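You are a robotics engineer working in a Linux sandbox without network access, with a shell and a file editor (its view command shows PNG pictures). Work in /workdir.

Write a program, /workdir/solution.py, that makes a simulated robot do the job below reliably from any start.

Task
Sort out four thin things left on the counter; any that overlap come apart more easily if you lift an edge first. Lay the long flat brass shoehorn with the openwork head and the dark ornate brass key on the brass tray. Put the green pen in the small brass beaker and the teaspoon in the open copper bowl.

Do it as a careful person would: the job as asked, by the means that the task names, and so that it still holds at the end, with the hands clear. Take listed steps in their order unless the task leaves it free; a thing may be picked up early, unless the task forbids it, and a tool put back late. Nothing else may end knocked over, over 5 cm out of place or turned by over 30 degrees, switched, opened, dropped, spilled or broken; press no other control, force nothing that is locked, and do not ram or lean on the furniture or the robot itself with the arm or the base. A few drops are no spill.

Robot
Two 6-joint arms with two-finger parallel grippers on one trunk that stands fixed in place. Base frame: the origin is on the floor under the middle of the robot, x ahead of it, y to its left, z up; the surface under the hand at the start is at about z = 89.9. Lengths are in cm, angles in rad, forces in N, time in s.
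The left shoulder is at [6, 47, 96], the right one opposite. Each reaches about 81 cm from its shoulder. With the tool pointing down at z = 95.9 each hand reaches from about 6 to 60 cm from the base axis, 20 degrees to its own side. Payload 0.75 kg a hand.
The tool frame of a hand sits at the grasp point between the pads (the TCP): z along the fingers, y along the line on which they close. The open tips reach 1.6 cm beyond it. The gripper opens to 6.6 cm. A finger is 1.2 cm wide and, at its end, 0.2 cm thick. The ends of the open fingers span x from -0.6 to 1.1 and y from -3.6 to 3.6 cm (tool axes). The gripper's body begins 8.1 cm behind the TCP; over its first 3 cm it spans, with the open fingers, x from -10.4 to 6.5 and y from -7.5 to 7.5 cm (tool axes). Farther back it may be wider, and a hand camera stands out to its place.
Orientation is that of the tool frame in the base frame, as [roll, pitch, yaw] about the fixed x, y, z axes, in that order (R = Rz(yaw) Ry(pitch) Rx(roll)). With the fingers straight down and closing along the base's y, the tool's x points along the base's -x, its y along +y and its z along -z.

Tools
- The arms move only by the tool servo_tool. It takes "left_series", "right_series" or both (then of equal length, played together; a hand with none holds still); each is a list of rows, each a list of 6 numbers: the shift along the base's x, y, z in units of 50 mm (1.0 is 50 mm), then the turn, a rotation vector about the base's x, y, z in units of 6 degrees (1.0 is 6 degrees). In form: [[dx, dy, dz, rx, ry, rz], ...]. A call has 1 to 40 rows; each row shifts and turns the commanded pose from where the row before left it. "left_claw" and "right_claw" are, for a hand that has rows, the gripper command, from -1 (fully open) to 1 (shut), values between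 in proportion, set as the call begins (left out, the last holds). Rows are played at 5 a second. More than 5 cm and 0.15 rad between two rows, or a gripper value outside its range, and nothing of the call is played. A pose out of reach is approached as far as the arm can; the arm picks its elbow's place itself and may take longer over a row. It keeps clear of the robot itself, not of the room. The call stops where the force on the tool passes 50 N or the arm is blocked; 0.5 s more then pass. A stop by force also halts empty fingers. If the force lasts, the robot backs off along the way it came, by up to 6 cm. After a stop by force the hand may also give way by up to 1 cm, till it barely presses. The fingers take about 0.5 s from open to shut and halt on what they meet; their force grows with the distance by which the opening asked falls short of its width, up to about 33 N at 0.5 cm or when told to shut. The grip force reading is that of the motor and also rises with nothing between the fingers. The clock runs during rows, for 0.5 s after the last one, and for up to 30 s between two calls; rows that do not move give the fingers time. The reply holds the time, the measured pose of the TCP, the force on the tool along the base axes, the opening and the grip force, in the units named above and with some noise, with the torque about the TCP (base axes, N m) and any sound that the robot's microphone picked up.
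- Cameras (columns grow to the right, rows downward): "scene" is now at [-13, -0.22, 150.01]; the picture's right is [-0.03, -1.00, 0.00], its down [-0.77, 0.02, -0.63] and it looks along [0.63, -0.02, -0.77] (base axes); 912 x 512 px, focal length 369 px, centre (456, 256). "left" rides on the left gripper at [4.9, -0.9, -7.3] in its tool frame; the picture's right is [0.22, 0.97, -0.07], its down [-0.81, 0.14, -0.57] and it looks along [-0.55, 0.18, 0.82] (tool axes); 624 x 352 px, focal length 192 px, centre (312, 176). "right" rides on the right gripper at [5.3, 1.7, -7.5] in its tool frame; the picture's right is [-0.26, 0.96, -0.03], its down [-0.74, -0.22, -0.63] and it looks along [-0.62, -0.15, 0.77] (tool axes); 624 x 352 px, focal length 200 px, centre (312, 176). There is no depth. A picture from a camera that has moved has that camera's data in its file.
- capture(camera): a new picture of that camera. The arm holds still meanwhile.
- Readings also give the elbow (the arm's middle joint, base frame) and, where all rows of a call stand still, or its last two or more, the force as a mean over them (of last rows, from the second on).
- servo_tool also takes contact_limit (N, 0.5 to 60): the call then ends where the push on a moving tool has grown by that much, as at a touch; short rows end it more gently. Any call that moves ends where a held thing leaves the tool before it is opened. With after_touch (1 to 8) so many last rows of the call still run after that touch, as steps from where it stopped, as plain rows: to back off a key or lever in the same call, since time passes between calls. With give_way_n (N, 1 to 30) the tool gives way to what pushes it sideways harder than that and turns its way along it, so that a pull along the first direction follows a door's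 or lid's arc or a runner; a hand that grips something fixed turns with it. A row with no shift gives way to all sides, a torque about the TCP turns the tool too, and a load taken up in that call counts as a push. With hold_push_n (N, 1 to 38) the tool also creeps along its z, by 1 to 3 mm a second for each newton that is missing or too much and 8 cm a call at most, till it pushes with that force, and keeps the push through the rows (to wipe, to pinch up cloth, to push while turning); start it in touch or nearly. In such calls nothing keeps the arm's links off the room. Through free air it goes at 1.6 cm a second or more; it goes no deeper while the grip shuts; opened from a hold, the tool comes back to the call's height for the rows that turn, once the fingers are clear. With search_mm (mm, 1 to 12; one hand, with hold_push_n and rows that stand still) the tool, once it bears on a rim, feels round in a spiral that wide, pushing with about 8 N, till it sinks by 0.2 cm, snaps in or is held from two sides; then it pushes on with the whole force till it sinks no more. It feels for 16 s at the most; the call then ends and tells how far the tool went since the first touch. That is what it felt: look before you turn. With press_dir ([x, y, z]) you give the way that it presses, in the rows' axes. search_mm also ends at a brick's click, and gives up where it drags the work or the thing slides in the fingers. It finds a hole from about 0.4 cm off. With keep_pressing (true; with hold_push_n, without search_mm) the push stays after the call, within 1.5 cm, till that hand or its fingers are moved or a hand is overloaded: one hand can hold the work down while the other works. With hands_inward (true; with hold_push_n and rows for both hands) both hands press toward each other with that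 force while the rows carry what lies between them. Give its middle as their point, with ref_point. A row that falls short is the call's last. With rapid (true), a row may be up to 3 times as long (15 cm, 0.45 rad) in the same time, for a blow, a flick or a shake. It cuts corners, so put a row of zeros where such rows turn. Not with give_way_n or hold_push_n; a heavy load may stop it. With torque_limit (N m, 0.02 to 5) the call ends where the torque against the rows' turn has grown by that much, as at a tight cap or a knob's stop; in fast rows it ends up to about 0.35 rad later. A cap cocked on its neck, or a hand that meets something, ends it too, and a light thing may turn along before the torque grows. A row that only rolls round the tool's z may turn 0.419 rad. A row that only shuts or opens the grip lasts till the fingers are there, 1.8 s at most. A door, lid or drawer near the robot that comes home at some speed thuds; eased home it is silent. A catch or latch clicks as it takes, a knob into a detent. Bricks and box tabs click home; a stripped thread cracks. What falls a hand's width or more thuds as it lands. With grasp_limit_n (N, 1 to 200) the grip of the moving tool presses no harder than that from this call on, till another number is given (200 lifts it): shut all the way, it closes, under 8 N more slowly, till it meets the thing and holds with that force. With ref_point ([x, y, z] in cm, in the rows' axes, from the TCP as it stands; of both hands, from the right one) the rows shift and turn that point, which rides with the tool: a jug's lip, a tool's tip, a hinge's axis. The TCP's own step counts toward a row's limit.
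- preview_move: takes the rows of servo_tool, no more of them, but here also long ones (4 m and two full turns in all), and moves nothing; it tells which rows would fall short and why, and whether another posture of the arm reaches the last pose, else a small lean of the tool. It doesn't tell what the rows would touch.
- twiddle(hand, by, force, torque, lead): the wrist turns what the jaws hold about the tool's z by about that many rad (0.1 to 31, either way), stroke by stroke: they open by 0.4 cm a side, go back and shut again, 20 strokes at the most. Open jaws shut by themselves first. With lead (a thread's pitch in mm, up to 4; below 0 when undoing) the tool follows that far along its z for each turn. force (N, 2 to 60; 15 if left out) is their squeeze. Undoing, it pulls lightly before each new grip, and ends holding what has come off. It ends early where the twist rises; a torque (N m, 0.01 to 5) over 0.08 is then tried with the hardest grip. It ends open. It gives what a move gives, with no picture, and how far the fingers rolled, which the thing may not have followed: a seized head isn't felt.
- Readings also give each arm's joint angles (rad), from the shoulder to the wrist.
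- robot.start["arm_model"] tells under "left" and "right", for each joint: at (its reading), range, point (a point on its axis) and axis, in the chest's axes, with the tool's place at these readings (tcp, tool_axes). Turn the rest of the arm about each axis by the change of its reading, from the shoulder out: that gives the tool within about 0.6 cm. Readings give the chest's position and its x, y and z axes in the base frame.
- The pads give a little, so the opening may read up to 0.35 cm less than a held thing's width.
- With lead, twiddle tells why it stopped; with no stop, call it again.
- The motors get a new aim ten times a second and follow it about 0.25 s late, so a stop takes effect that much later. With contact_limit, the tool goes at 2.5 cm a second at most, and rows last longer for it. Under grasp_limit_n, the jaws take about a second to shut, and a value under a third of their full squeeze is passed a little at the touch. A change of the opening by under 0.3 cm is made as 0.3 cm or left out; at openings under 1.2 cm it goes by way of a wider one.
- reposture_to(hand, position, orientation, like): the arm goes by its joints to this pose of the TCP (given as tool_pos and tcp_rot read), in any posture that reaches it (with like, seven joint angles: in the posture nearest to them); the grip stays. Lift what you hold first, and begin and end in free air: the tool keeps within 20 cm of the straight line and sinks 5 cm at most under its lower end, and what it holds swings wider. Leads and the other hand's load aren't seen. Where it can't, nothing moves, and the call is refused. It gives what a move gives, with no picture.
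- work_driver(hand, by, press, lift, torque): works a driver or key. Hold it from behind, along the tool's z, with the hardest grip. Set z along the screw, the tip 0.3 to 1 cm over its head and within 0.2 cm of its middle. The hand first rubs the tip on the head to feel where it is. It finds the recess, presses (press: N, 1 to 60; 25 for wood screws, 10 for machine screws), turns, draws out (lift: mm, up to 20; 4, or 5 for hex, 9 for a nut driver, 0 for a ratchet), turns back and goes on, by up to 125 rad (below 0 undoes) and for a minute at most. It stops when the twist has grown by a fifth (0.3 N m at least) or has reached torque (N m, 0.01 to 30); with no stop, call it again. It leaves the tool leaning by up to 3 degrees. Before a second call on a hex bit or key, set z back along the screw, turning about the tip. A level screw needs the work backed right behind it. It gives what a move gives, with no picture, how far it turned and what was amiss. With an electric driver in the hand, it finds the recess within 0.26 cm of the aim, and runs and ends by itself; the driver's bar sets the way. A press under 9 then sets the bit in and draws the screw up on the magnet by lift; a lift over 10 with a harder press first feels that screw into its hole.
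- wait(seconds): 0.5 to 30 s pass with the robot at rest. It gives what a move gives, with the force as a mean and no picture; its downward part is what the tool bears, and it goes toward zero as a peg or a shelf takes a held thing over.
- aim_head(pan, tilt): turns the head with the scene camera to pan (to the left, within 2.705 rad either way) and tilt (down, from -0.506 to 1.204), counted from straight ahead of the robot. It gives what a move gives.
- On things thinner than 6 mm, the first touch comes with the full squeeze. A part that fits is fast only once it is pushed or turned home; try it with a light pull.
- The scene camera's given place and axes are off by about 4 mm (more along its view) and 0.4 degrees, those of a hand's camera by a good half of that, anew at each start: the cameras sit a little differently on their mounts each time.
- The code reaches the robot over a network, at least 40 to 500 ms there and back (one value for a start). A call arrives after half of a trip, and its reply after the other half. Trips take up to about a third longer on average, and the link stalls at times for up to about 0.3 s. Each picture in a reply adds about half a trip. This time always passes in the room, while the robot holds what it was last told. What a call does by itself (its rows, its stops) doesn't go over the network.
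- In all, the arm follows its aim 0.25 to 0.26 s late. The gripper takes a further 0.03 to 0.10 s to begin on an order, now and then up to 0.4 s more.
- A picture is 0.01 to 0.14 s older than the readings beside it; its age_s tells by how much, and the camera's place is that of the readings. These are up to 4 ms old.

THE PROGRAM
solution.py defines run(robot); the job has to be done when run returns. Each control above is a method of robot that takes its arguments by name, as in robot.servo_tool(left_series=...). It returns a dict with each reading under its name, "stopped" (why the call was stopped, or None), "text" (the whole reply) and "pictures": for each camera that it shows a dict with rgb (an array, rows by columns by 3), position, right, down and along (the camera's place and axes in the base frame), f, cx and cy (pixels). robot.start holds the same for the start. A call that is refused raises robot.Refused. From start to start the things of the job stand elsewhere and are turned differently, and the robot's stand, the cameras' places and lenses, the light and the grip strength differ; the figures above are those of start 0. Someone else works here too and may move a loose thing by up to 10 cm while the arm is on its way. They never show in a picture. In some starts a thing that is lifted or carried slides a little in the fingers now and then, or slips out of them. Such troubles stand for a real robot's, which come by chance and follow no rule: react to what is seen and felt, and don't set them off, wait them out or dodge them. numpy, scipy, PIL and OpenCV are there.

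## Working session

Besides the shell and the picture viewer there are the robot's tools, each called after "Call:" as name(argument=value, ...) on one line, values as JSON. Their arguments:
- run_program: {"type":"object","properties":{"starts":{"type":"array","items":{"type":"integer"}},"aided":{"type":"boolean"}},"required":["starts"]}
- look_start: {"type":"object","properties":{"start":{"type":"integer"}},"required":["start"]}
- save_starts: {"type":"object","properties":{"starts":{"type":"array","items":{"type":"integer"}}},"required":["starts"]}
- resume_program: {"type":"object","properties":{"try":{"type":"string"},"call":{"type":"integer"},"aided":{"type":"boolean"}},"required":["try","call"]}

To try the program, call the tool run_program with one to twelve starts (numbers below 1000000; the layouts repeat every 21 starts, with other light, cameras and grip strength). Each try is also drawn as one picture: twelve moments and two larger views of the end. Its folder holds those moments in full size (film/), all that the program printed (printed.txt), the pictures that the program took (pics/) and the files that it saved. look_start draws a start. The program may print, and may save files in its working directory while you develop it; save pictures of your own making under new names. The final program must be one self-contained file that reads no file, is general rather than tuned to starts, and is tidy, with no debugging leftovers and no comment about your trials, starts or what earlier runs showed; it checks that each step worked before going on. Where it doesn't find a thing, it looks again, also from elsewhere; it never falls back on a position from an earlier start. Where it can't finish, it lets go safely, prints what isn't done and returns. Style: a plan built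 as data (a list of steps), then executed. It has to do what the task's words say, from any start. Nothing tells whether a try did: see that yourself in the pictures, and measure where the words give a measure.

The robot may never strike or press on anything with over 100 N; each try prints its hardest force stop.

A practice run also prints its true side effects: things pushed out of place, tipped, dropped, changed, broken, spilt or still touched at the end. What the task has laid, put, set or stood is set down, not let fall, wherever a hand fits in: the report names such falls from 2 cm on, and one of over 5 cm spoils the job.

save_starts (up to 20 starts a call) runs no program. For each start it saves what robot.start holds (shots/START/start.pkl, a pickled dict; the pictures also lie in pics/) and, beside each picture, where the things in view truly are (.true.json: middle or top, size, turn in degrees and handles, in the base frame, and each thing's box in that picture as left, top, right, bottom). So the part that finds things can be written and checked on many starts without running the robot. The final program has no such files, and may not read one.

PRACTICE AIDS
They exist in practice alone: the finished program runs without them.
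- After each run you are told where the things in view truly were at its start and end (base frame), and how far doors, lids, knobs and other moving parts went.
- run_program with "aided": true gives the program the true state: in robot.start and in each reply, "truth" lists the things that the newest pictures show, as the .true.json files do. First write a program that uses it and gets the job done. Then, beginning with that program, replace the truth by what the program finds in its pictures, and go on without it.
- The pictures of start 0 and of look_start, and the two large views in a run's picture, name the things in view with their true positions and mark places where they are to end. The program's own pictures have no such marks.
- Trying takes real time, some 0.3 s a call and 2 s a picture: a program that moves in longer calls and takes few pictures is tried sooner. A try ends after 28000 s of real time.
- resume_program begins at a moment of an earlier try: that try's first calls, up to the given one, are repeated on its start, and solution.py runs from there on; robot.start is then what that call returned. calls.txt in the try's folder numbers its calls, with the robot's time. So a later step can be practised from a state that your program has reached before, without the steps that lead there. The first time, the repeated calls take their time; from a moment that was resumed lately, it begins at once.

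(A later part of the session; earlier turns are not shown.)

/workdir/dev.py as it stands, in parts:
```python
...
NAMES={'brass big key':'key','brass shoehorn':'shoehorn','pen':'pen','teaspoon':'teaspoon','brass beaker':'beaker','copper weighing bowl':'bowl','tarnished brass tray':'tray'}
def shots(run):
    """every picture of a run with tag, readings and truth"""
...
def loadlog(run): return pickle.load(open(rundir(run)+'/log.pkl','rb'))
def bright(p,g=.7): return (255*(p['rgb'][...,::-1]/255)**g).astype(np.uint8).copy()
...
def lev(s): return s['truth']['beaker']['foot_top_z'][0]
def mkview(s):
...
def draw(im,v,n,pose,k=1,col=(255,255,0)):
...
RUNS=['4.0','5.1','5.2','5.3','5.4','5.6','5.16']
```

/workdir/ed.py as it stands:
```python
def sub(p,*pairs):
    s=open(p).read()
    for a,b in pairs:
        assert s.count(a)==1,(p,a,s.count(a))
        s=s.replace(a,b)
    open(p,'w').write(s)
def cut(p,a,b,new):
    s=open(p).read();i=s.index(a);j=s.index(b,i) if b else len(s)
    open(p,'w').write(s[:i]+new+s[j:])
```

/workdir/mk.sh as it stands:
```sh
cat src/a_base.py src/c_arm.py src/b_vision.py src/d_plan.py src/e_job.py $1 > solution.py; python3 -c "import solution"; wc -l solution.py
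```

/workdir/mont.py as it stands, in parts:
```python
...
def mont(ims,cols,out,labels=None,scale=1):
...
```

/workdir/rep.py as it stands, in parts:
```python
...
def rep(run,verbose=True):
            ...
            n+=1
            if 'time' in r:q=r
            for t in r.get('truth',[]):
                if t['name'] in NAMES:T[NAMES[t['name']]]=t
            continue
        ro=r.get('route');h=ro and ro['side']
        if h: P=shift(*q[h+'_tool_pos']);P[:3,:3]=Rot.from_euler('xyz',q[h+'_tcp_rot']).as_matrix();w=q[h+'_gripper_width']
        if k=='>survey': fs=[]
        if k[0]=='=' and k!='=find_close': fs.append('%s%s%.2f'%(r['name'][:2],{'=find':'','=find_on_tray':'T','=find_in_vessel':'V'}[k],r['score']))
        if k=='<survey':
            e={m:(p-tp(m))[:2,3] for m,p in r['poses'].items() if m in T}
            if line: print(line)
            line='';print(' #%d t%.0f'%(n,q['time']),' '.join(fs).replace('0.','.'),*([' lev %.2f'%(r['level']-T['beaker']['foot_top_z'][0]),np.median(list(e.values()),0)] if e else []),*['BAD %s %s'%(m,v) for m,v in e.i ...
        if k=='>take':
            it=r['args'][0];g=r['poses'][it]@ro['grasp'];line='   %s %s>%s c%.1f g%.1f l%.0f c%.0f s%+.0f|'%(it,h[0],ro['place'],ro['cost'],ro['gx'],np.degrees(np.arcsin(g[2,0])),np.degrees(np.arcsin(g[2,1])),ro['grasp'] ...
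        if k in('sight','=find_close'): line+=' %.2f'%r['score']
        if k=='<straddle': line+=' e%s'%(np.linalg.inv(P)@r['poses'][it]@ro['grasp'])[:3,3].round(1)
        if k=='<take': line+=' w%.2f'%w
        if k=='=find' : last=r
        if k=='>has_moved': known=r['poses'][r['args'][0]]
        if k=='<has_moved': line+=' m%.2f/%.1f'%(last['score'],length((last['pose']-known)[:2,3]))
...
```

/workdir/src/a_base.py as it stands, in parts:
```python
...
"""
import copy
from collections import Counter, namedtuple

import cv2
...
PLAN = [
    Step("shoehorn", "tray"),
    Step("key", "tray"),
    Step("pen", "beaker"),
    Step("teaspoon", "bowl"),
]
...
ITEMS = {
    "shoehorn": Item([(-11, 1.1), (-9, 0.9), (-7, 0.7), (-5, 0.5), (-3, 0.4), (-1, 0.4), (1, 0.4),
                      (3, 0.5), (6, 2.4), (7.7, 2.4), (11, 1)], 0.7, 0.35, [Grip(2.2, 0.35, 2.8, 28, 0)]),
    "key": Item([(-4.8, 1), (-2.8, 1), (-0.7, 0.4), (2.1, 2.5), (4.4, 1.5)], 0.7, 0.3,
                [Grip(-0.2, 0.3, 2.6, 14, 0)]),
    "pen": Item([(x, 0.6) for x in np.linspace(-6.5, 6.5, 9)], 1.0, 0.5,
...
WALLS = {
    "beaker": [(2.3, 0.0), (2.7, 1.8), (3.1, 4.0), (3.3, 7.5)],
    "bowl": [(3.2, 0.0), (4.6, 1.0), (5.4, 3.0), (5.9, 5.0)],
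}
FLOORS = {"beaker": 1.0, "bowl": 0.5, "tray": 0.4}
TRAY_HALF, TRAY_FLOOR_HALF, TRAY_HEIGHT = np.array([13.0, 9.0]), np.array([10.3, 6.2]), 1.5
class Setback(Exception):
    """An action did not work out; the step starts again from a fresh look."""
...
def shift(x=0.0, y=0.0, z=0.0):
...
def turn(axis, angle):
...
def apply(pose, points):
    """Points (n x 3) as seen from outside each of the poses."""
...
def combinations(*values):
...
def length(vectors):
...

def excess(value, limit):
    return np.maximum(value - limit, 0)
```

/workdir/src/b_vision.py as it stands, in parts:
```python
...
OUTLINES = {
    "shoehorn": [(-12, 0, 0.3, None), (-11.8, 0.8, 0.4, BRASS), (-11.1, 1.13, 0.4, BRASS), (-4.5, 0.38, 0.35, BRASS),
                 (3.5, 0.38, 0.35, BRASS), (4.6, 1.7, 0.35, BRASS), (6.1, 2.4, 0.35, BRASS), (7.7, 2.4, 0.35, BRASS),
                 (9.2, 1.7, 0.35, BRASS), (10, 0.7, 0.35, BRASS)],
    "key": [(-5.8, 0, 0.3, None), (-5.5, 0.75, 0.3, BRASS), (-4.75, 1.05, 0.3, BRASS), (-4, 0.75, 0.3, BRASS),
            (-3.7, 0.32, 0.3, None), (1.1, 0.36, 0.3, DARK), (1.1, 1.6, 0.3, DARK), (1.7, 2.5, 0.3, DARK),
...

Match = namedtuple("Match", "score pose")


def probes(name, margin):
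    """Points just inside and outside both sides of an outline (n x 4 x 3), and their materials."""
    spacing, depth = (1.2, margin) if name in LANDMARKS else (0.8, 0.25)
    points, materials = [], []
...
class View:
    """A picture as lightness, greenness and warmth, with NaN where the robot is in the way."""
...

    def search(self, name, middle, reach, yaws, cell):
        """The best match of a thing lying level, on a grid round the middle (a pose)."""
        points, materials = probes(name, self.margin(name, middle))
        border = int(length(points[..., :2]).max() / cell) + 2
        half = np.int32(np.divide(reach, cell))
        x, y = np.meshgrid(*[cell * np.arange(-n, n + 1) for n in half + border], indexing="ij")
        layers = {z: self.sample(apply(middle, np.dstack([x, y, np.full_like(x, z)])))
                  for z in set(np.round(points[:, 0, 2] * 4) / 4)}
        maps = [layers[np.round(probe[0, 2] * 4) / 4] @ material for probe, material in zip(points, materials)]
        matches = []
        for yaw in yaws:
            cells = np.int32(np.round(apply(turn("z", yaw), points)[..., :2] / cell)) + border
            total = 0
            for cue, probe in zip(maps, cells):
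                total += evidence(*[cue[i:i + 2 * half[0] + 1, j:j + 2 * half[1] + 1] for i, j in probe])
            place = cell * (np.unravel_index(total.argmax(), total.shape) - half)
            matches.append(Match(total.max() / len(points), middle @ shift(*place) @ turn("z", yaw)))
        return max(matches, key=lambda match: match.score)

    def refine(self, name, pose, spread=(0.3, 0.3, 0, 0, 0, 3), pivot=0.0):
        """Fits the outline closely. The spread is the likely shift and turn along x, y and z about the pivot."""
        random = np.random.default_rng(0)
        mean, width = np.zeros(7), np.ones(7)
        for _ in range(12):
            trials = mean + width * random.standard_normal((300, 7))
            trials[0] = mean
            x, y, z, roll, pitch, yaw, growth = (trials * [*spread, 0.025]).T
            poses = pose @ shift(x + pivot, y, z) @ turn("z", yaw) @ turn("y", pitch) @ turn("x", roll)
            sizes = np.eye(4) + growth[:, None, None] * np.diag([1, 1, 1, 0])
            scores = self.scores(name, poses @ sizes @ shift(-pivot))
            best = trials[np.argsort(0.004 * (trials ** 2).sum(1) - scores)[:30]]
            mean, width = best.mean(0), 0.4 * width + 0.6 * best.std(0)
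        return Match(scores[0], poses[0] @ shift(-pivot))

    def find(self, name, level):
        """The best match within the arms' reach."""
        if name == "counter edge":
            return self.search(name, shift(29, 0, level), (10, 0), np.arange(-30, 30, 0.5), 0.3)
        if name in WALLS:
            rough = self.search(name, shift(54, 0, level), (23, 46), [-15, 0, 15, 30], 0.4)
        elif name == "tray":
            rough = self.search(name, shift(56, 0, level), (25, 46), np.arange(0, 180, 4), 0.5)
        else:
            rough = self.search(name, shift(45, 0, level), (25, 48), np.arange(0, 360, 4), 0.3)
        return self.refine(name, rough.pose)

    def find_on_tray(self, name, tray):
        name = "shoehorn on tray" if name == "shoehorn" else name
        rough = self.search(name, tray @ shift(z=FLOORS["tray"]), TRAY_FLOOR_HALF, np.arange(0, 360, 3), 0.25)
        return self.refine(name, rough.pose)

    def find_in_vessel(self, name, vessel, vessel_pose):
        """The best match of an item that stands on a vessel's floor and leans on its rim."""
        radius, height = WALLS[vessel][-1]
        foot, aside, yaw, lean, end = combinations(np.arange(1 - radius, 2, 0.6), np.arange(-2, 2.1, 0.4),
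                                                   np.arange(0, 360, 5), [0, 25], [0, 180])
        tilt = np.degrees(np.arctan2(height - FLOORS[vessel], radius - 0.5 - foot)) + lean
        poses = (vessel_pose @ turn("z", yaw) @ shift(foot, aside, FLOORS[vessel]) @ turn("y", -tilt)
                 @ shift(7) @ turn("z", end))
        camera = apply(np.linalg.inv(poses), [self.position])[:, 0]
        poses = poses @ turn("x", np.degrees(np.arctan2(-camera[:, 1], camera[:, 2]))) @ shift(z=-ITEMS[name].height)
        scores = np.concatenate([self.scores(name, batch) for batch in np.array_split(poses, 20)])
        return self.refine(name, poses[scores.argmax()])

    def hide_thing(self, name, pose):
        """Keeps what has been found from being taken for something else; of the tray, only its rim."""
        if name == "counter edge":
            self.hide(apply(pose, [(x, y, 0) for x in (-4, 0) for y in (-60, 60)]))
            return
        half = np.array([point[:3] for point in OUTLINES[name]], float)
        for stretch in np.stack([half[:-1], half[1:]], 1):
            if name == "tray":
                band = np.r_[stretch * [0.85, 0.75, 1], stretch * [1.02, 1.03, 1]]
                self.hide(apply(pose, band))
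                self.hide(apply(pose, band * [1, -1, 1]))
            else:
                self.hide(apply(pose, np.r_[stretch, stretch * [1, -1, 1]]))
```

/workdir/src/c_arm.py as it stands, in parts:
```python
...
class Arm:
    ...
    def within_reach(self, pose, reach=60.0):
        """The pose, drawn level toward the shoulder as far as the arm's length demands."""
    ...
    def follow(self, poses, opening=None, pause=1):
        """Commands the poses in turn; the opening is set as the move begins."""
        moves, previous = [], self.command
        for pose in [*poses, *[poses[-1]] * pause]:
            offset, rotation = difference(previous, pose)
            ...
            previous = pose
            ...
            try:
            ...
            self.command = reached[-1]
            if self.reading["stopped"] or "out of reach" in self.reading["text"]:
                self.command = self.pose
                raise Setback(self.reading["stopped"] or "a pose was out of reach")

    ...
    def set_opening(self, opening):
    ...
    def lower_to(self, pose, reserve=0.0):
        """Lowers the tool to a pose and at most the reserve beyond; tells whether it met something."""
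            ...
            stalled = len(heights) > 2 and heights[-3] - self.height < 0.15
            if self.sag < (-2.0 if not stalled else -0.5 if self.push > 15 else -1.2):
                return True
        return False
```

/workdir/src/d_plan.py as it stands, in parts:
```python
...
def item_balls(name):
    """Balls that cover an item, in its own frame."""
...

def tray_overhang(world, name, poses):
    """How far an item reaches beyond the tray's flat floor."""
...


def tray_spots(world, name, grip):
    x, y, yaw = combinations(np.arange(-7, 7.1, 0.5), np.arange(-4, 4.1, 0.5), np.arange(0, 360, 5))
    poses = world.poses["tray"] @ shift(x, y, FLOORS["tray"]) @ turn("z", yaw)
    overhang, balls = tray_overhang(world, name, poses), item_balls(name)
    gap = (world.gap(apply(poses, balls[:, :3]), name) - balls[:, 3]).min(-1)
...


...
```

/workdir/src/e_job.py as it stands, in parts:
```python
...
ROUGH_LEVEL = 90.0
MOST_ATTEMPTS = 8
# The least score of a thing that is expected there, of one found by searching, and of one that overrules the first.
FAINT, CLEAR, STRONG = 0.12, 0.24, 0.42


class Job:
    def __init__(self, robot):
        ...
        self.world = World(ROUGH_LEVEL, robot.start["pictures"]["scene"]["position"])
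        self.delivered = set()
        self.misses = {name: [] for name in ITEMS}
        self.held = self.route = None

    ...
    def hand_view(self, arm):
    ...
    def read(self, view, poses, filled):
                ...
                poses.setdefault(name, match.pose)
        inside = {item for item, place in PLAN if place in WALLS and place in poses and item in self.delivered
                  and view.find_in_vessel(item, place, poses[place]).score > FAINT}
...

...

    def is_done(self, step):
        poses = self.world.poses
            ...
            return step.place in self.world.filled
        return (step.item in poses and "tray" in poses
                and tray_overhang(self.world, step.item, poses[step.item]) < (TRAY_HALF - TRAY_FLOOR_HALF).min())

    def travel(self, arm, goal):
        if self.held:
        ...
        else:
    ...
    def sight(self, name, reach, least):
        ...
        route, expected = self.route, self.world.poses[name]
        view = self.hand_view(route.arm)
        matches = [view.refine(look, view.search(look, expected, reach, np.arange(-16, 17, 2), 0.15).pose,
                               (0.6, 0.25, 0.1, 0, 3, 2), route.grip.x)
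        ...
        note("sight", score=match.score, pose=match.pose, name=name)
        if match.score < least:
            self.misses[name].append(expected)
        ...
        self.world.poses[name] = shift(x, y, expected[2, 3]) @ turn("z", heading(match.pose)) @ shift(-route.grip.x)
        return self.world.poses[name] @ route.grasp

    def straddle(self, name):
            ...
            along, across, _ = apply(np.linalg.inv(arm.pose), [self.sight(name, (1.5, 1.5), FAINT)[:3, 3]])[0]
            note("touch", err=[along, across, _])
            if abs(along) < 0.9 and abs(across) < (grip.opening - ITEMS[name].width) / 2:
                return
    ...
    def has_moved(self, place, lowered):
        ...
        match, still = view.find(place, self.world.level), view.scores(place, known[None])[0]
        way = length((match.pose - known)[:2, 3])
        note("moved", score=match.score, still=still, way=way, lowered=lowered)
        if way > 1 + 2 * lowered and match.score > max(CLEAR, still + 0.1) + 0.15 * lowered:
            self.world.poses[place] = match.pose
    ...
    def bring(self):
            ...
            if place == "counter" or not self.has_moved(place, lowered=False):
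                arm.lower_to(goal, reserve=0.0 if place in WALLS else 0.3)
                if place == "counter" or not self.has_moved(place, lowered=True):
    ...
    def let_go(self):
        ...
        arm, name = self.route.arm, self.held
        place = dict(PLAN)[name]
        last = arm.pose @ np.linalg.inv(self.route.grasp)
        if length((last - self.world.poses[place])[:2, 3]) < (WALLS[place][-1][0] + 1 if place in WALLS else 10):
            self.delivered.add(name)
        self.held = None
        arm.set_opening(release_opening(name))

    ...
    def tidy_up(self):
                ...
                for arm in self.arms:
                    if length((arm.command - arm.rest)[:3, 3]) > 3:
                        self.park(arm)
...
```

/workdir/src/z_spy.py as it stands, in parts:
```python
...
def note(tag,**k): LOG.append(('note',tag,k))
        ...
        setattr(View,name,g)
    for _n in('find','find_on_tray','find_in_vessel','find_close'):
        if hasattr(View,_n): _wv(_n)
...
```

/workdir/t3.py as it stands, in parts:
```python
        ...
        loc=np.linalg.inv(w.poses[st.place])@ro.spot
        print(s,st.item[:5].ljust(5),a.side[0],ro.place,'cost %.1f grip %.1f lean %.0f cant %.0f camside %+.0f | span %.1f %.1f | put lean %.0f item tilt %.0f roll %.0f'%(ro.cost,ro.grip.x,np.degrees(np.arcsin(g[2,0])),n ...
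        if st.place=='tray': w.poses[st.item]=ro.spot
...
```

```bash
cd /workdir && python3 rep.py 9
```

```text
== 9.1
 #4 t10 co.43 be.71 bo.60 tr.66 sh.48 shT.15 ke.52 keT.11 pe.51 te.51  lev 0.50 [-0.5  -0.21]
 #25 t42 co.43 be.71 bo.60 tr.67 sh.50 shT.21 ke.51 keT.09 pe.51 te.48  lev 0.03 [ 0.03 -0.06]
   shoehorn r>tray c2.7 g2.2 l14 c0 s-1| 0.48 0.35 0.37 0.35 e[-0.3 -0.   0.3] w0.75 m0.52/0.1 m0.47/0.5 down dz-0.2 sag-0.1 w0.75 err[ 0.   0.6 -0. ] 
 #59 t94 co.43 be.71 bo.61 tr.64 sh.39 shT.47 ke.55 keT.11 pe.51 te.50  lev 0.03 [-0.07 -0.06]
   key r>tray c2.7 g-0.2 l-0 c0 s-1| 0.68 0.45 0.43 0.39 e[-0.   0.   0.1] w0.85 m0.51/0.1 m0.37/0.6 down dz-0.2 sag-0.2 w0.85 err[ 0.   0.6 -0.1] 
 #94 t144 co.44 be.71 bo.60 tr.67 sh.39 shT.49 ke.51 keT.51 pe.51 te.50  lev 0.03 [-0.06 -0.09]
   pen l>beaker c1.1 g-2.6 l-0 c0 s-1| 0.68 0.70 0.70 0.69 e[ 0.  -0.1  0.1] w0.88 m0.71/0.2 m0.48/0.2 down dz-0.3 sag-0.2 w0.88 err[-0.3 -0.2 -0.1] 
 #130 t202 co.43 be.70 bo.61 tr.65 peV.37 sh.36 shT.47 ke.50 keT.50 pe.23 te.51  lev 0.03 [-0.11  0.  ]
   teaspoon r>counter c15.6 g0.3 l21 c7 s-1| 0.52 0.43 0.51 0.45 e[-0.4  0.   0.4] w0.46 down dz0.2 sag-1.5 w0.46 
 #164 t256 co.43 be.69 bo.61 tr.65 peV.38 sh.36 shT.49 ke.51 keT.51 pe.23 te.64  lev 0.03 [-0.09 -0.07]
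   teaspoon l>bowl c4.5 g-2.2 l-0 c0 s-1| 0.59 0.54 0.50 0.46 e[ 0.2 -0.   0.1] w0.59 m0.41/0.5 m0.16/0.5 down dz-0.3 sag0.8 w0.59 err[-0.5 -0.1 -0.4] 
 #202 t322 co.43 be.70 bo.55 tr.66 peV.37 teV.68 sh.37 shT.47 ke.50 keT.50 pe.23 te.23  lev 0.03 [-0.06 -0.09]
== 9.2
 #4 t10 co.51 be.67 bo.62 tr.62 sh.65 shT.20 ke.58 keT.15 pe.52 te.64  lev 0.00 [-0.84 -0.45]
 #23 t42 co.51 be.68 bo.60 tr.63 sh.66 shT.21 ke.60 keT.14 pe.52 te.65  lev 0.14 [-1.02 -0.57]
   shoehorn r>tray c2.0 g2.2 l-21 c0 s+1| 0.68 0.56 0.52 0.49 e[ 0.1  0.1 -0. ] w0.75 m0.56/0.3 m0.51/0.6 down dz-0.0 sag-1.2 w0.77 err[-1.2 -0.1 -0.2] tray moved [-0.9  0. ]
 #61 t97 co.51 be.67 bo.61 tr.55 sh.33 shT.37 ke.63 keT.15 pe.51 te.55  lev 0.14 [-0.97 -0.51]
   key r>tray c3.0 g-0.2 l-7 c0 s-1| 0.72 0.53 0.50 0.45 e[ 0.  -0.  -0.1] w0.88 m0.50/0.1 !!!bring t134 the held thing left the tool; the 
 #93 t145 co.50 be.68 bo.60 tr.56 sh.34 shT.41 ke.49 keT.49 pe.51 te.55  lev 0.14 [-1.13 -0.67]
   pen l>beaker c1.0 g-2.6 l-7 c0 s-1| 0.69 0.69 0.69 0.68 e[ 0.   0.1 -0.1] w1.09 m0.69/0.2 m0.39/1.0 down dz0.1 sag-0.4 w1.00 err[-1.1 -0.7 -0.8] 
 #130 t204 co.50 be.61 bo.61 tr.55 peV.26 sh.31 shT.25 ke.30 keT.31 pe.22 te.55  lev 0.14 [-1.1 -0.4] BAD shoehorn [-5.15  1.28]
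   shoehorn r>tray c4.2 g2.2 l21 c0 s-1| 0.30 0.25 0.21 0.17 e[-0.   0.   0.9] !!!take t231 it is not between the fingers tray moved [1.  0.3]
 #153 t244 co.51 be.62 bo.61 tr.63 peV.27 sh.32 shT.39 ke.46 keT.46 pe.22 te.63  lev 0.14 [-1.17 -0.54]
   teaspoon l>bowl c5.1 g0.3 l14 c-14 s+1| 0.60 0.60 0.63 0.58 e[ 0.1 -0.  -0.1] !!!take t276 the held thing left the tool; the  
 #178 t290 co.51 be.61 bo.60 tr.61 peV.24 sh.31 shT.43 ke.45 keT.45 pe.22 te.53  lev 0.14 [-1.15 -0.62]
   teaspoon l>bowl c5.8 g0.3 l14 c-14 s+1| 0.43 -0.01 !!!take t305 it is not where it was seen 
 #187 t318 co.51 be.62 bo.61 tr.63 peV.27 sh.28 shT.27 ke.31 keT.31 pe.20 te.65  lev 0.14 [-1.22 -0.35] BAD shoehorn [-4.8   2.26]
   shoehorn r>tray c5.1 g2.2 l-28 c0 s+1| 0.35 0.35 0.32 0.44 0.38 0.40 0.31 0.38 0.41 0.34 e[0.4 0.4 0.9] !!!take t370 it is not between the fingers 
 #236 t382 co.51 be.60 bo.60 tr.62 peV.26 sh.32 shT.25 ke.30 keT.29 pe.20 te.65  lev 0.14 [-1.21 -0.35] BAD shoehorn [-4.8   2.17]
   shoehorn r>tray c5.0 g2.2 l28 c0 s-1| 0.27 0.18 0.21 0.24 e[0.4 0.9 0.4] !!!take t409 it is not between the fingers !!!let_go t411 a pose was out of reach 
 #261 t423 co.51 be.62 bo.60 tr.64 peV.25 sh.32 shT.45 ke.44 keT.42 pe.22 te.65  lev 0.14 [-1.08 -0.51]
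   teaspoon l>bowl c2.2 g-2.2 l14 c0 s+1| 0.51 0.48 0.42 0.43 e[ 0.2 -0.   0.1] w0.65 m0.60/0.5 m0.25/0.8 down dz-0.4 sag1.5 w0.59 err[-0.9 -1.9  0.1] 
 #296 t486 co.50 be.62 bo.55 tr.63 peV.26 teV.60 sh.33 shT.40 ke.47 keT.47 pe.22 te.36  lev 0.14 [-1.19 -0.34]
```

```bash
cd /workdir && cat > sv.py <<'EOF'
"""draw the matches that follow given calls"""
from dev import *
import sys
def pics(run):
    L=loadlog(run);n=-1;out={};cur=None;T={}
    for name,k,r in L:
        if name=='note':
            if cur and (k[0]=='=' or k=='sight'): cur['m'].append((k,r))
            if 'level' in r: st=r
            continue
        n+=1
        if name=='start': start=r;st=None
        if 'time' in r:q=r
        for t in r.get('truth',[]):
            if t['name'] in NAMES: T[NAMES[t['name']]]=t
        if name=='capture':
            p=r['pictures'][k['camera']];p['rgb']=cv2.imdecode(p['rgb'],1);cur=out[n]=dict(pic=p,cam=k['camera'],reading=q,start=start,m=[],truth=dict(T),state=st,n=n,run=run)
    return out
if __name__=='__main__':
    ims=[];ls=[]
    for a in sys.argv[1:]:
        if '.' in a: P=pics(a);run=a;continue
        s=P[max(n for n in P if n<=int(a))];v=View(s['pic']);k=3 if s['cam']=='scene' else 1.5
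        im=cv2.resize(bright(s['pic']),None,fx=k,fy=k,interpolation=cv2.INTER_CUBIC)
        for kk,r in s['m']:
            if r['score']>.2 or s['cam']!='scene': draw(im,v,r['name'],r['pose'],k,(255,255,0) if kk=='=find' else (255,0,255))
        ims.append(im[125*3:301*3,310*3:622*3] if s['cam']=='scene' else im);ls.append('%s #%d'%(run,s['n']))
    mont(ims,2,'tmp/z.png',ls)
EOF
python3 sv.py 9.2 93 130 187 296
```

```text
(no output)
```

View /workdir/tmp/z.png

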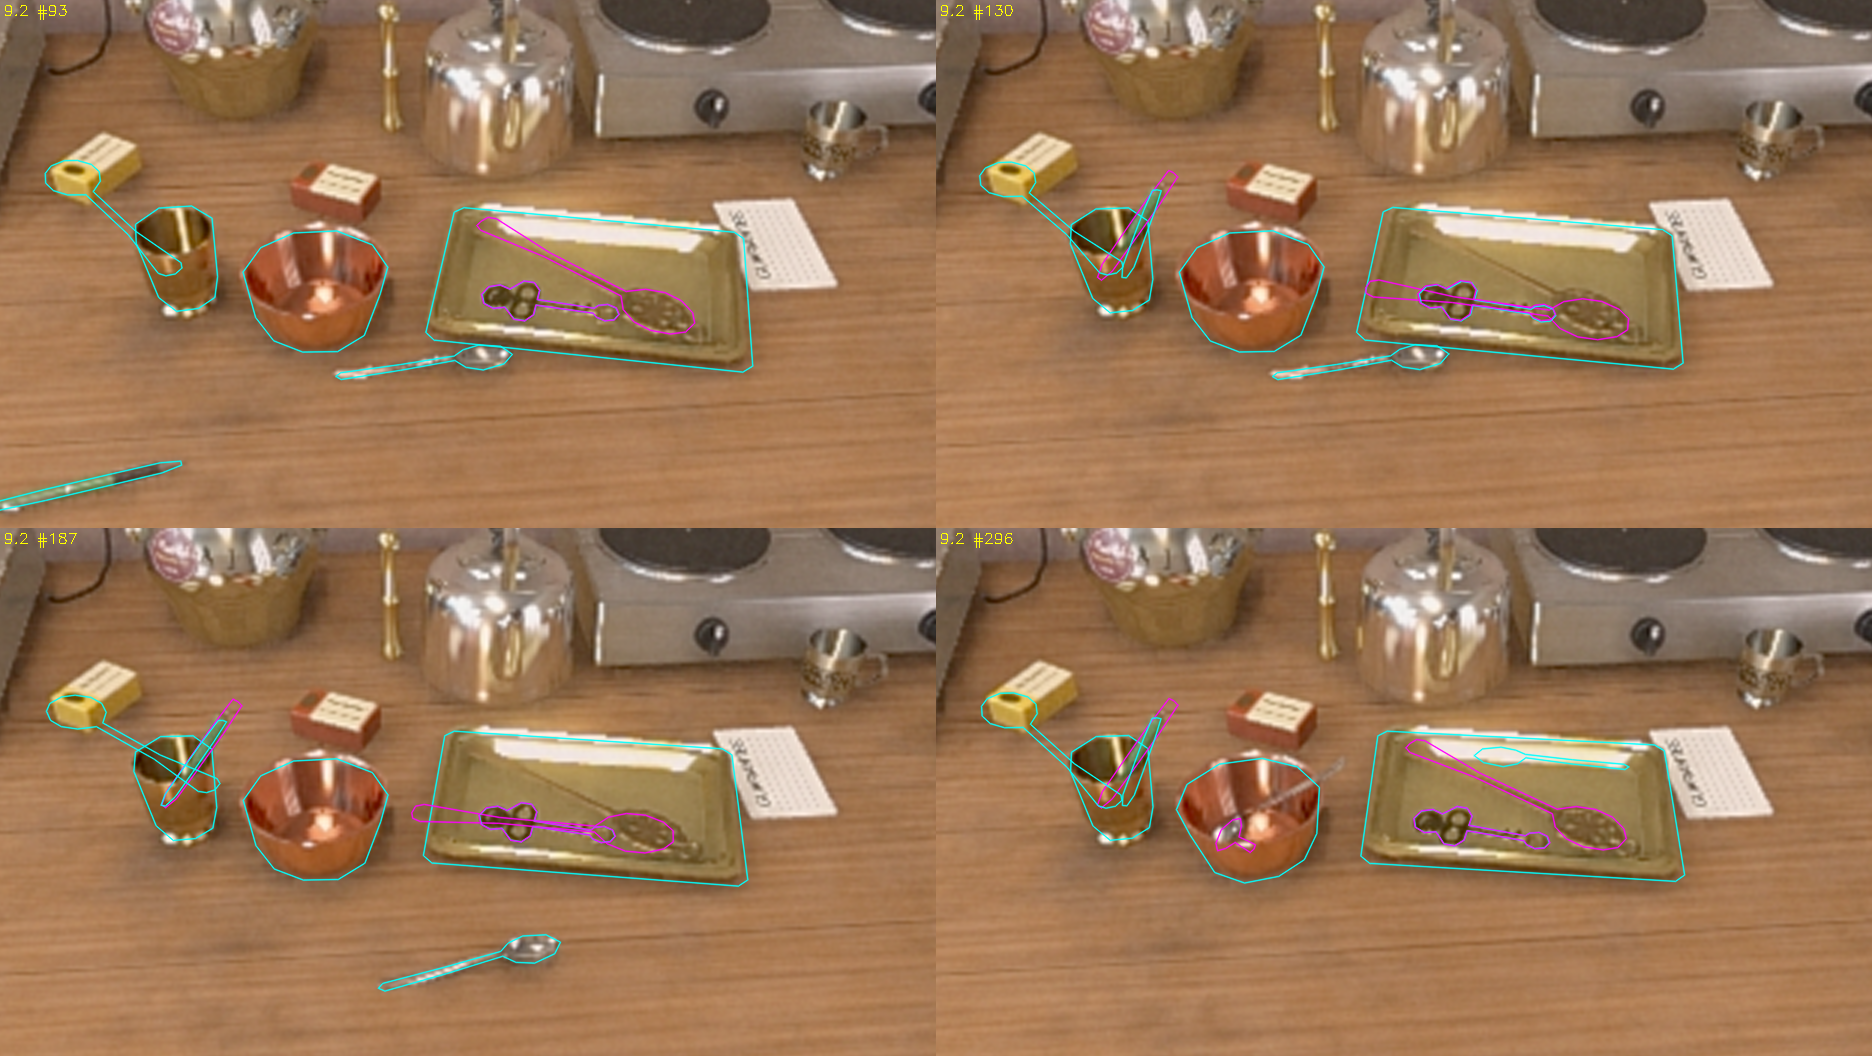

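```bash
cd /workdir && python3 trace.py 9.2 266 279 teaspoon | cut -c1-170;  python3 trace.py 9.2 406 414 | cut -c1-420; python3 - <<'EOF'
from dev import *
for r in glob.glob('runs/*/log.pkl'):
    for n,k,q in pickle.load(open(r,'rb')):
        if n=='servo_tool' and 'reach' in q['text']: print(r,q['time'],q['stopped'],[l for l in q['text'].split('\n') if 'reach' in l])
EOF
```

```text
164 266.1 l 3 [-0.06 -0.03 -0.51] [49.08, 2.15, 91.93] F 13.1 w 2.57 [([49.6, 1.6, 90.7], -85.0, 0)]
165 267.2 l 2 [-0.05 -0.06 -0.41] [49.09, 2.15, 91.93] F 15.1 w 2.6 [([49.6, 1.6, 90.7], -85.0, 0)]
166 268.2 l 2 [-0.06 -0.06 -0.32] [49.09, 2.15, 91.93] F 16.5 w 2.62 [([49.6, 1.6, 90.7], -85.0, 0)]
167 269.3 l 2 [-0.06 -0.06 -0.3 ] [49.1, 2.15, 91.92] F 17.8 w 2.62 [([49.6, 1.6, 90.7], -85.0, 0)]
168 270.3 l 2 [-0.07 -0.06 -0.3 ] [49.11, 2.14, 91.92] F 20.5 w 2.64 [([49.6, 1.6, 90.7], -85.0, 0)]
170 272.1 l 4 [0. 0. 0.] [49.04, 1.79, 91.66] F 10.3 w 0.44 [([49.2, 1.3, 90.7], -86.0, 10)]
171 273.8 l 5 [ 0.12 -0.14  4.04] [48.95, 1.77, 92.07] F -1.4 w 0.44 [([49.1, 1.3, 91.0], -86.0, 10)]
172 275.6 l 5 [-0.01  0.01  2.59] [48.98, 1.72, 94.88] F -1.8 w 0.0 [([49.4, 2.1, 90.7], -81.0, 13)] stopped in row 5 (left hand): the held thing left the tool; the comma
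173 277.2 l 4 [0. 0. 0.] [48.98, 1.72, 94.88] F -0.2 w 1.7 [([49.4, 2.1, 90.7], -81.0, 13)]
174 278.9 l 5 [-0.02  0.03  3.5 ] [48.94, 1.76, 96.29] F -3.2 w 1.7 [([49.4, 2.1, 90.7], -81.0, 13)]
251 406.5 r 2 [ 0.15 -0.26 -0.3 ] [53.39, -14.97, 92.27] F 13.2 w 2.81 []
252 407.5 r 2 [ 0.13 -0.08 -0.3 ] [53.48, -15.01, 92.28] F 14.2 w 2.81 []
254 409.4 r 4 [0. 0. 0.] [53.88, -15.28, 92.99] F 14.8 w 0.0 []
255 410.9 r 4 [0. 0. 0.] [53.92, -15.29, 93.0] F -0.6 w 1.9 [] right hand out of reach, approached as far as the arm can: row 1 (row 1: the arm can't take that pose from this posture; short by 0.0 cm and 0.052 rad)
256 412.5 r 5 [0.07 0.03 3.5 ] [53.7, -15.5, 93.04] F -0.3 w 1.9 []Traceback (most recent call last):
  File "<stdin>", line 3, in <module>
ValueError: not enough values to unpack (expected 3, got 2)
```

```bash
cd /workdir && python3 - <<'EOF'
from dev import *
for r in glob.glob('runs/*/log.pkl'):
    for e in pickle.load(open(r,'rb')):
        q=e[-1]
        if isinstance(q,dict) and 'reach' in q.get('text',''): print(r,q['time'],q['stopped'],[l for l in q['text'].split('\n') if 'reach' in l],q['right_joint angles'])
EOF
grep -h -i "reach" runs/00[23]*/printed.txt | cut -c1-400 | head; python3 -c "
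import pickle;print(pickle.load(open('shots/0/start.pkl','rb'))['arm_model']['right']['range'])"
```

```text
runs/009_start2/log.pkl 410.9 None ["right hand out of reach, approached as far as the arm can: row 1 (row 1: the arm can't take that pose from this posture; short by 0.0 cm and 0.052 rad)"] [0.429, 0.695, 0.0, 1.033, 0.487, 1.264, 1.82]
runs/003_start3/log.pkl 4.0 None ['right hand out of reach, approached as far as the arm can: row 6 (row 6: joint 5 at its end (1 is at the shoulder); short by 2.9 cm and 0.052 rad)'] [0.937, 0.819, 0.0, 0.267, 0.244, 2.185, 1.065]
runs/003_start3/log.pkl 8.7 None ['right hand out of reach, approached as far as the arm can: row 5 (row 5: joint 5 at its end (1 is at the shoulder); short by 2.6 cm and 0.0 rad)'] [0.7, 0.747, 0.0, 0.368, 0.201, 2.201, 0.805]
runs/003_start3/log.pkl 12.9 None ['right hand out of reach, approached as far as the arm can: row 7 (row 7: the arm is stretched; short by 1.0 cm and 0.0 rad)'] [0.438, 0.714, 0.0, 0.241, -0.07, 2.019, 0.403]
runs/003_start3/log.pkl 29.8 None ['left hand out of reach, approached as far as the arm can: row 6 (row 6: the arm is stretched; short by 2.0 cm and 0.122 rad)'] [-0.463, -0.496, 0.0, 1.461, 0.11, 2.018, -0.41]
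runs/003_start3/log.pkl 33.8 None ["left hand out of reach, approached as far as the arm can: row 4 (row 4: the arm can't take that pose from this posture; short by 0.4 cm and 0.035 rad)"] [-0.463, -0.496, 0.0, 1.461, 0.11, 2.018, -0.41]
right hand would fall short: row 1, 2 (row 1: the arm is stretched; short by 17.6 cm and 0.0 rad; no clear posture reaches the last pose from here)
0 58 [ 53.08 -19.82  96.2 ] every row is in reach
0 59 [ 54.01 -19.28  96.2 ] every row is in reach
0 59.5 [ 54.47 -19.02  96.2 ] every row is in reach
0 60 [ 54.93 -18.75  96.2 ] every row is in reach
0 60.4 [ 55.3  -18.54  96.2 ] every row is in reach
30 58 [ 62.54 -14.35  96.2 ] every row is in reach
30 59 [ 63.45 -13.83  96.2 ] every row is in reach
30 59.5 [ 63.9  -13.57  96.2 ] every row is in reach
30 60 [ 64.36 -13.31  96.2 ] every row is in reach
[[-3.05433, 3.05433], [-1.81514, 1.22173], [0.0, 0.0], [0.03491, 3.10669], [-3.05433, 3.05433], [-1.8326, 2.19911], [-3.05433, 3.05433]]
```

```bash
cd /workdir && python3 - <<'EOF'
from ed import *
sub('src/a_base.py',("import copy\n","import copy\nimport re\n"))
sub('src/c_arm.py',('''            if self.reading["stopped"] or "out of reach" in self.reading["text"]:
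''','''            shortfall = max(map(float, re.findall(r"short by ([\\d.]+) cm", self.reading["text"])), default=0)
            if self.reading["stopped"] or shortfall > 0.5:
'''),
('''            if self.sag < (-2.0 if not stalled else -0.5 if self.push > 15 else -1.2):
''','''            plain = self.push > 15 or (not reserve and self.height < pose[2, 3] + 1)
            if self.sag < (-2.0 if not stalled else -0.5 if plain else -1.2):
'''))
sub('src/b_vision.py',
('''Match = namedtuple("Match", "score pose")
''','''Match = namedtuple("Match", "score pose")


def best(matches):
    return max(matches, key=lambda match: match.score)
'''),
("def search(self, name, middle, reach, yaws, cell):","def search(self, name, middle, reach, yaws, cell, **fit):"),
('''middle @ shift(*place) @ turn("z", yaw)))
        return max(matches, key=lambda match: match.score)
''','''middle @ shift(*place) @ turn("z", yaw)))
        distinct = []
        for _, pose in sorted(matches, key=lambda match: -match.score):
            if all(length((pose - other) @ [12, 0, 0, 1]) > 2 for other in distinct):
                distinct.append(pose)
        return best(self.refine(name, pose, **fit) for pose in distinct[:4])
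'''),
('''            best = trials[np.argsort(0.004 * (trials ** 2).sum(1) - scores)[:30]]
            mean, width = best.mean(0), 0.4 * width + 0.6 * best.std(0)''','''            elite = trials[np.argsort(0.004 * (trials ** 2).sum(1) - scores)[:30]]
            mean, width = elite.mean(0), 0.4 * width + 0.6 * elite.std(0)'''),
("[0.85, 0.75, 1]","[0.82, 0.68, 1]"))
cut('src/b_vision.py',"    def find(self","    def hide_thing",'''    def find(self, name, level):
        """The best match within the arms' reach."""
        if name == "counter edge":
            return self.search(name, shift(29, 0, level), (10, 0), np.arange(-30, 30, 0.5), 0.3)
        if name == "tray":
            return self.search(name, shift(56, 0, level), (25, 46), np.arange(0, 180, 4), 0.5)
        if name in WALLS:
            return self.search(name, shift(54, 0, level), (23, 46), [-15, 0, 15, 30], 0.4)
        return self.search(name, shift(45, 0, level), (25, 48), np.arange(0, 360, 4), 0.3)

    def find_around(self, name, middle):
        return self.search(name, middle, (12, 12), np.arange(0, 360, 3), 0.25)

    def find_on_tray(self, name, tray):
        name = "shoehorn on tray" if name == "shoehorn" else name
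        return self.search(name, tray @ shift(z=FLOORS["tray"]), TRAY_FLOOR_HALF, np.arange(0, 360, 2), 0.2)

    def find_close(self, name, pose, reach, pivot):
        """The best match in a close view of an item that should be near this pose."""
        return best(self.search(look, pose, reach, np.arange(-16, 17, 2), 0.15, spread=(0.6, 0.25, 0.1, 0, 3, 2),
                                pivot=pivot) for look in OUTLINES if look.startswith(name))

    def find_in_vessel(self, name, vessel, vessel_pose):
        """The best match of an item that stands on a vessel's floor and leans on its rim."""
        radius, height = WALLS[vessel][-1]
        foot, aside, yaw, end = combinations(np.arange(0.6 - radius, 2.1, 0.5), np.arange(-2, 2.1, 0.4),
                                             np.arange(0, 360, 4), [0, 180])
        tilt = np.degrees(np.arctan2(height - FLOORS[vessel], radius - 0.5 - foot))
        poses = (vessel_pose @ turn("z", yaw) @ shift(foot, aside, FLOORS[vessel]) @ turn("y", -tilt)
                 @ shift(7) @ turn("z", end))
        camera = apply(np.linalg.inv(poses), [self.position])[:, 0]
        poses = poses @ turn("x", np.degrees(np.arctan2(-camera[:, 1], camera[:, 2]))) @ shift(z=-ITEMS[name].height)
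        scores = np.concatenate([self.scores(name, batch) for batch in np.array_split(poses, 20)])
        scores *= length(camera[:, 1:]) / length(camera)
        return Match(scores.max(), poses[scores.argmax()])

''')
sub('src/e_job.py',("        self.delivered = set()\n","        self.last_known = {}\n        self.delivered = set()\n"),
("        self.held = None\n        arm.set_opening(rel","        self.last_known[name], self.held = last, None\n        arm.set_opening(rel"),
('''            note("touch", err=[along, across, _])\n''',''),
('''        note("moved", score=match.score, still=still, way=way, lowered=lowered)\n''',''),
("reserve=0.0 if place in WALLS else 0.3",""),("lower_to(goal, )","lower_to(goal)"))
cut('src/e_job.py',"        inside = {item for","    def is_done",'''        inside = {}
        for item, place in PLAN:
            if place in WALLS and place in poses and item in self.delivered:
                match = view.find_in_vessel(item, place, poses[place])
                if match.score > FAINT:
                    inside[item] = match.pose
        for name, pose in [*poses.items(), *inside.items()]:
            view.hide_thing(name, pose)
        for item in PLAINEST_FIRST:
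            if item in poses or PLACES[item] in filled:
                continue
            match = self.best_sighting(view, item, poses.get("tray"))
            if match.score > (STRONG if item in inside else CLEAR):
                poses[item] = self.last_known[item] = match.pose
                view.hide_thing(item, match.pose)
            elif item in inside:
                filled.add(PLACES[item])

    def best_sighting(self, view, name, tray):
        """The best match of an item: rather near where it was, and not where the hand twice saw nothing."""
        view, level, last = copy.deepcopy(view), self.world.level, self.last_known.get(name)
        for first, second in zip(self.misses[name], self.misses[name][1:]):
            if apart(first, second) < 2:
                view.hide_thing(name, second @ np.diag([1.2, 2, 1, 1]))
        matches = [view.find(name, level)]
        if tray is not None:
            score, pose = view.find_on_tray(name, tray)
            expected = name in self.delivered and PLACES[name] == "tray" and lies_on_tray(name, pose, tray)
            matches.append(Match(score + 0.15 * (expected and score > CLEAR), pose))
        if last is None:
            return best(matches)
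        matches.append(view.find_around(name, shift(*last[:2, 3], level)))
        return best(Match(score - 0.15 * (apart(pose, last) > 14), pose) for score, pose in matches)

''')
cut('src/e_job.py',"        return (step.item in poses and","    def travel",'''        return step.item in poses and "tray" in poses and lies_on_tray(step.item, poses[step.item], poses["tray"])

''')
cut('src/e_job.py',"        view = self.hand_view(route.arm)\n        matches","        if match.score < least",'''        match = self.hand_view(route.arm).find_close(name, expected, reach, route.grip.x)
''')
sub('src/e_job.py',('''        return self.world.poses[name] @ route.grasp
''','''        goal = self.world.poses[name] @ route.grasp
        if apart(goal, route.arm.within_reach(goal)) > 0:
            raise Setback("it lies out of reach for this grasp")
        return goal
'''),
("length((match.pose - known)[:2, 3])","apart(match.pose, known)"),("length((last - self.world.poses[place])[:2, 3])","apart(last, self.world.poses[place])"),
("dict(PLAN)[name]","PLACES[name]"),("length((arm.command - arm.rest)[:3, 3])","apart(arm.command, arm.rest)"),
("MOST_ATTEMPTS = 8\n",'MOST_ATTEMPTS = 8\nPLACES = dict(PLAN)\nPLAINEST_FIRST = ["pen", "key", "shoehorn", "teaspoon"]\n'))
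sub('src/a_base.py',('''def excess(''','''def apart(first, second):
    """The distance between two poses, seen from above."""
    return length((first - second)[..., :2, 3])


def excess('''))
cut('src/d_plan.py',"def tray_overhang","def tray_spots",'''def tray_overhang(name, poses, tray):
    """How far an item reaches beyond the tray's flat floor."""
    balls = item_balls(name)
    points = apply(np.linalg.inv(tray) @ poses, balls[:, :3])
    return (np.abs(points[..., :2]) + balls[:, 3:] - TRAY_FLOOR_HALF).max((-1, -2))


def lies_on_tray(name, pose, tray):
    return tray_overhang(name, pose, tray) < (TRAY_HALF - TRAY_FLOOR_HALF).min()


''')
sub('src/d_plan.py',("tray_overhang(world, name, poses), item","tray_overhang(name, poses, world.poses[\"tray\"]), item"))
sub('t3.py',("tray_overhang(w,st.item,ro.spot)","tray_overhang(st.item,ro.spot,w.poses['tray'])"))
sub('src/z_spy.py',("'find_close')","'find_close','find_around')"))
sub('rep.py',("'=find_in_vessel':'V'","'=find_in_vessel':'V','=find_around':'A'"),("fs.append('%s%s%.2f'%(r['name'][:2],","fs.append('%s%s%.2f'%('' if k in('=find_around','=find_on_tray') else ' '+r['name'][:2],"),("' '.join(fs).replace","''.join(fs).replace"))
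EOF
sh mk.sh src/z_spy.py
cat > t11.py <<'EOF'
from dev import *
from multiprocessing import Pool
cv2.setNumThreads(1)
def go(r):
    out=[];S=[s for s in shots(r) if s['tag'] in('survey','>survey') and s['cam']=='scene']
    for s in(S[1],S[-1]):
        v=mkview(s)
        for it,ve in(('pen','beaker'),('teaspoon','bowl')):
            m=v.find_in_vessel(it,ve,v.find(ve,lev(s)).pose);out+=[m.score]
    return out
print(np.array(Pool(2).map(go,RUNS+['9.1','9.2'])).T)
EOF
python3 t11.py
```

```text
1021 solution.py
[[ 0.02  0.01  0.01  0.01 -0.01  0.01  0.02  0.01  0.01]
 [ 0.2   0.19  0.23  0.28  0.17  0.22  0.17  0.19  0.24]
 [ 0.23  0.26  0.2   0.35  0.27  0.21  0.26  0.26  0.17]
 [ 0.4   0.45  0.42  0.5   0.29  0.32  0.49  0.54  0.42]]
```

```bash
cd /workdir && python3 - <<'EOF'
from ed import *
sub('src/e_job.py',("                if match.score > FAINT:\n                    inside","                if match.score > IN_VESSEL[place]:\n                    inside"),
("FAINT, CLEAR, STRONG = 0.12, 0.24, 0.42\n","FAINT, CLEAR, STRONG = 0.15, 0.25, 0.42\nIN_VESSEL = {\"beaker\": 0.09, \"bowl\": 0.22}\n"))
EOF
sh mk.sh src/z_spy.py
```

```text
1022 solution.py
```

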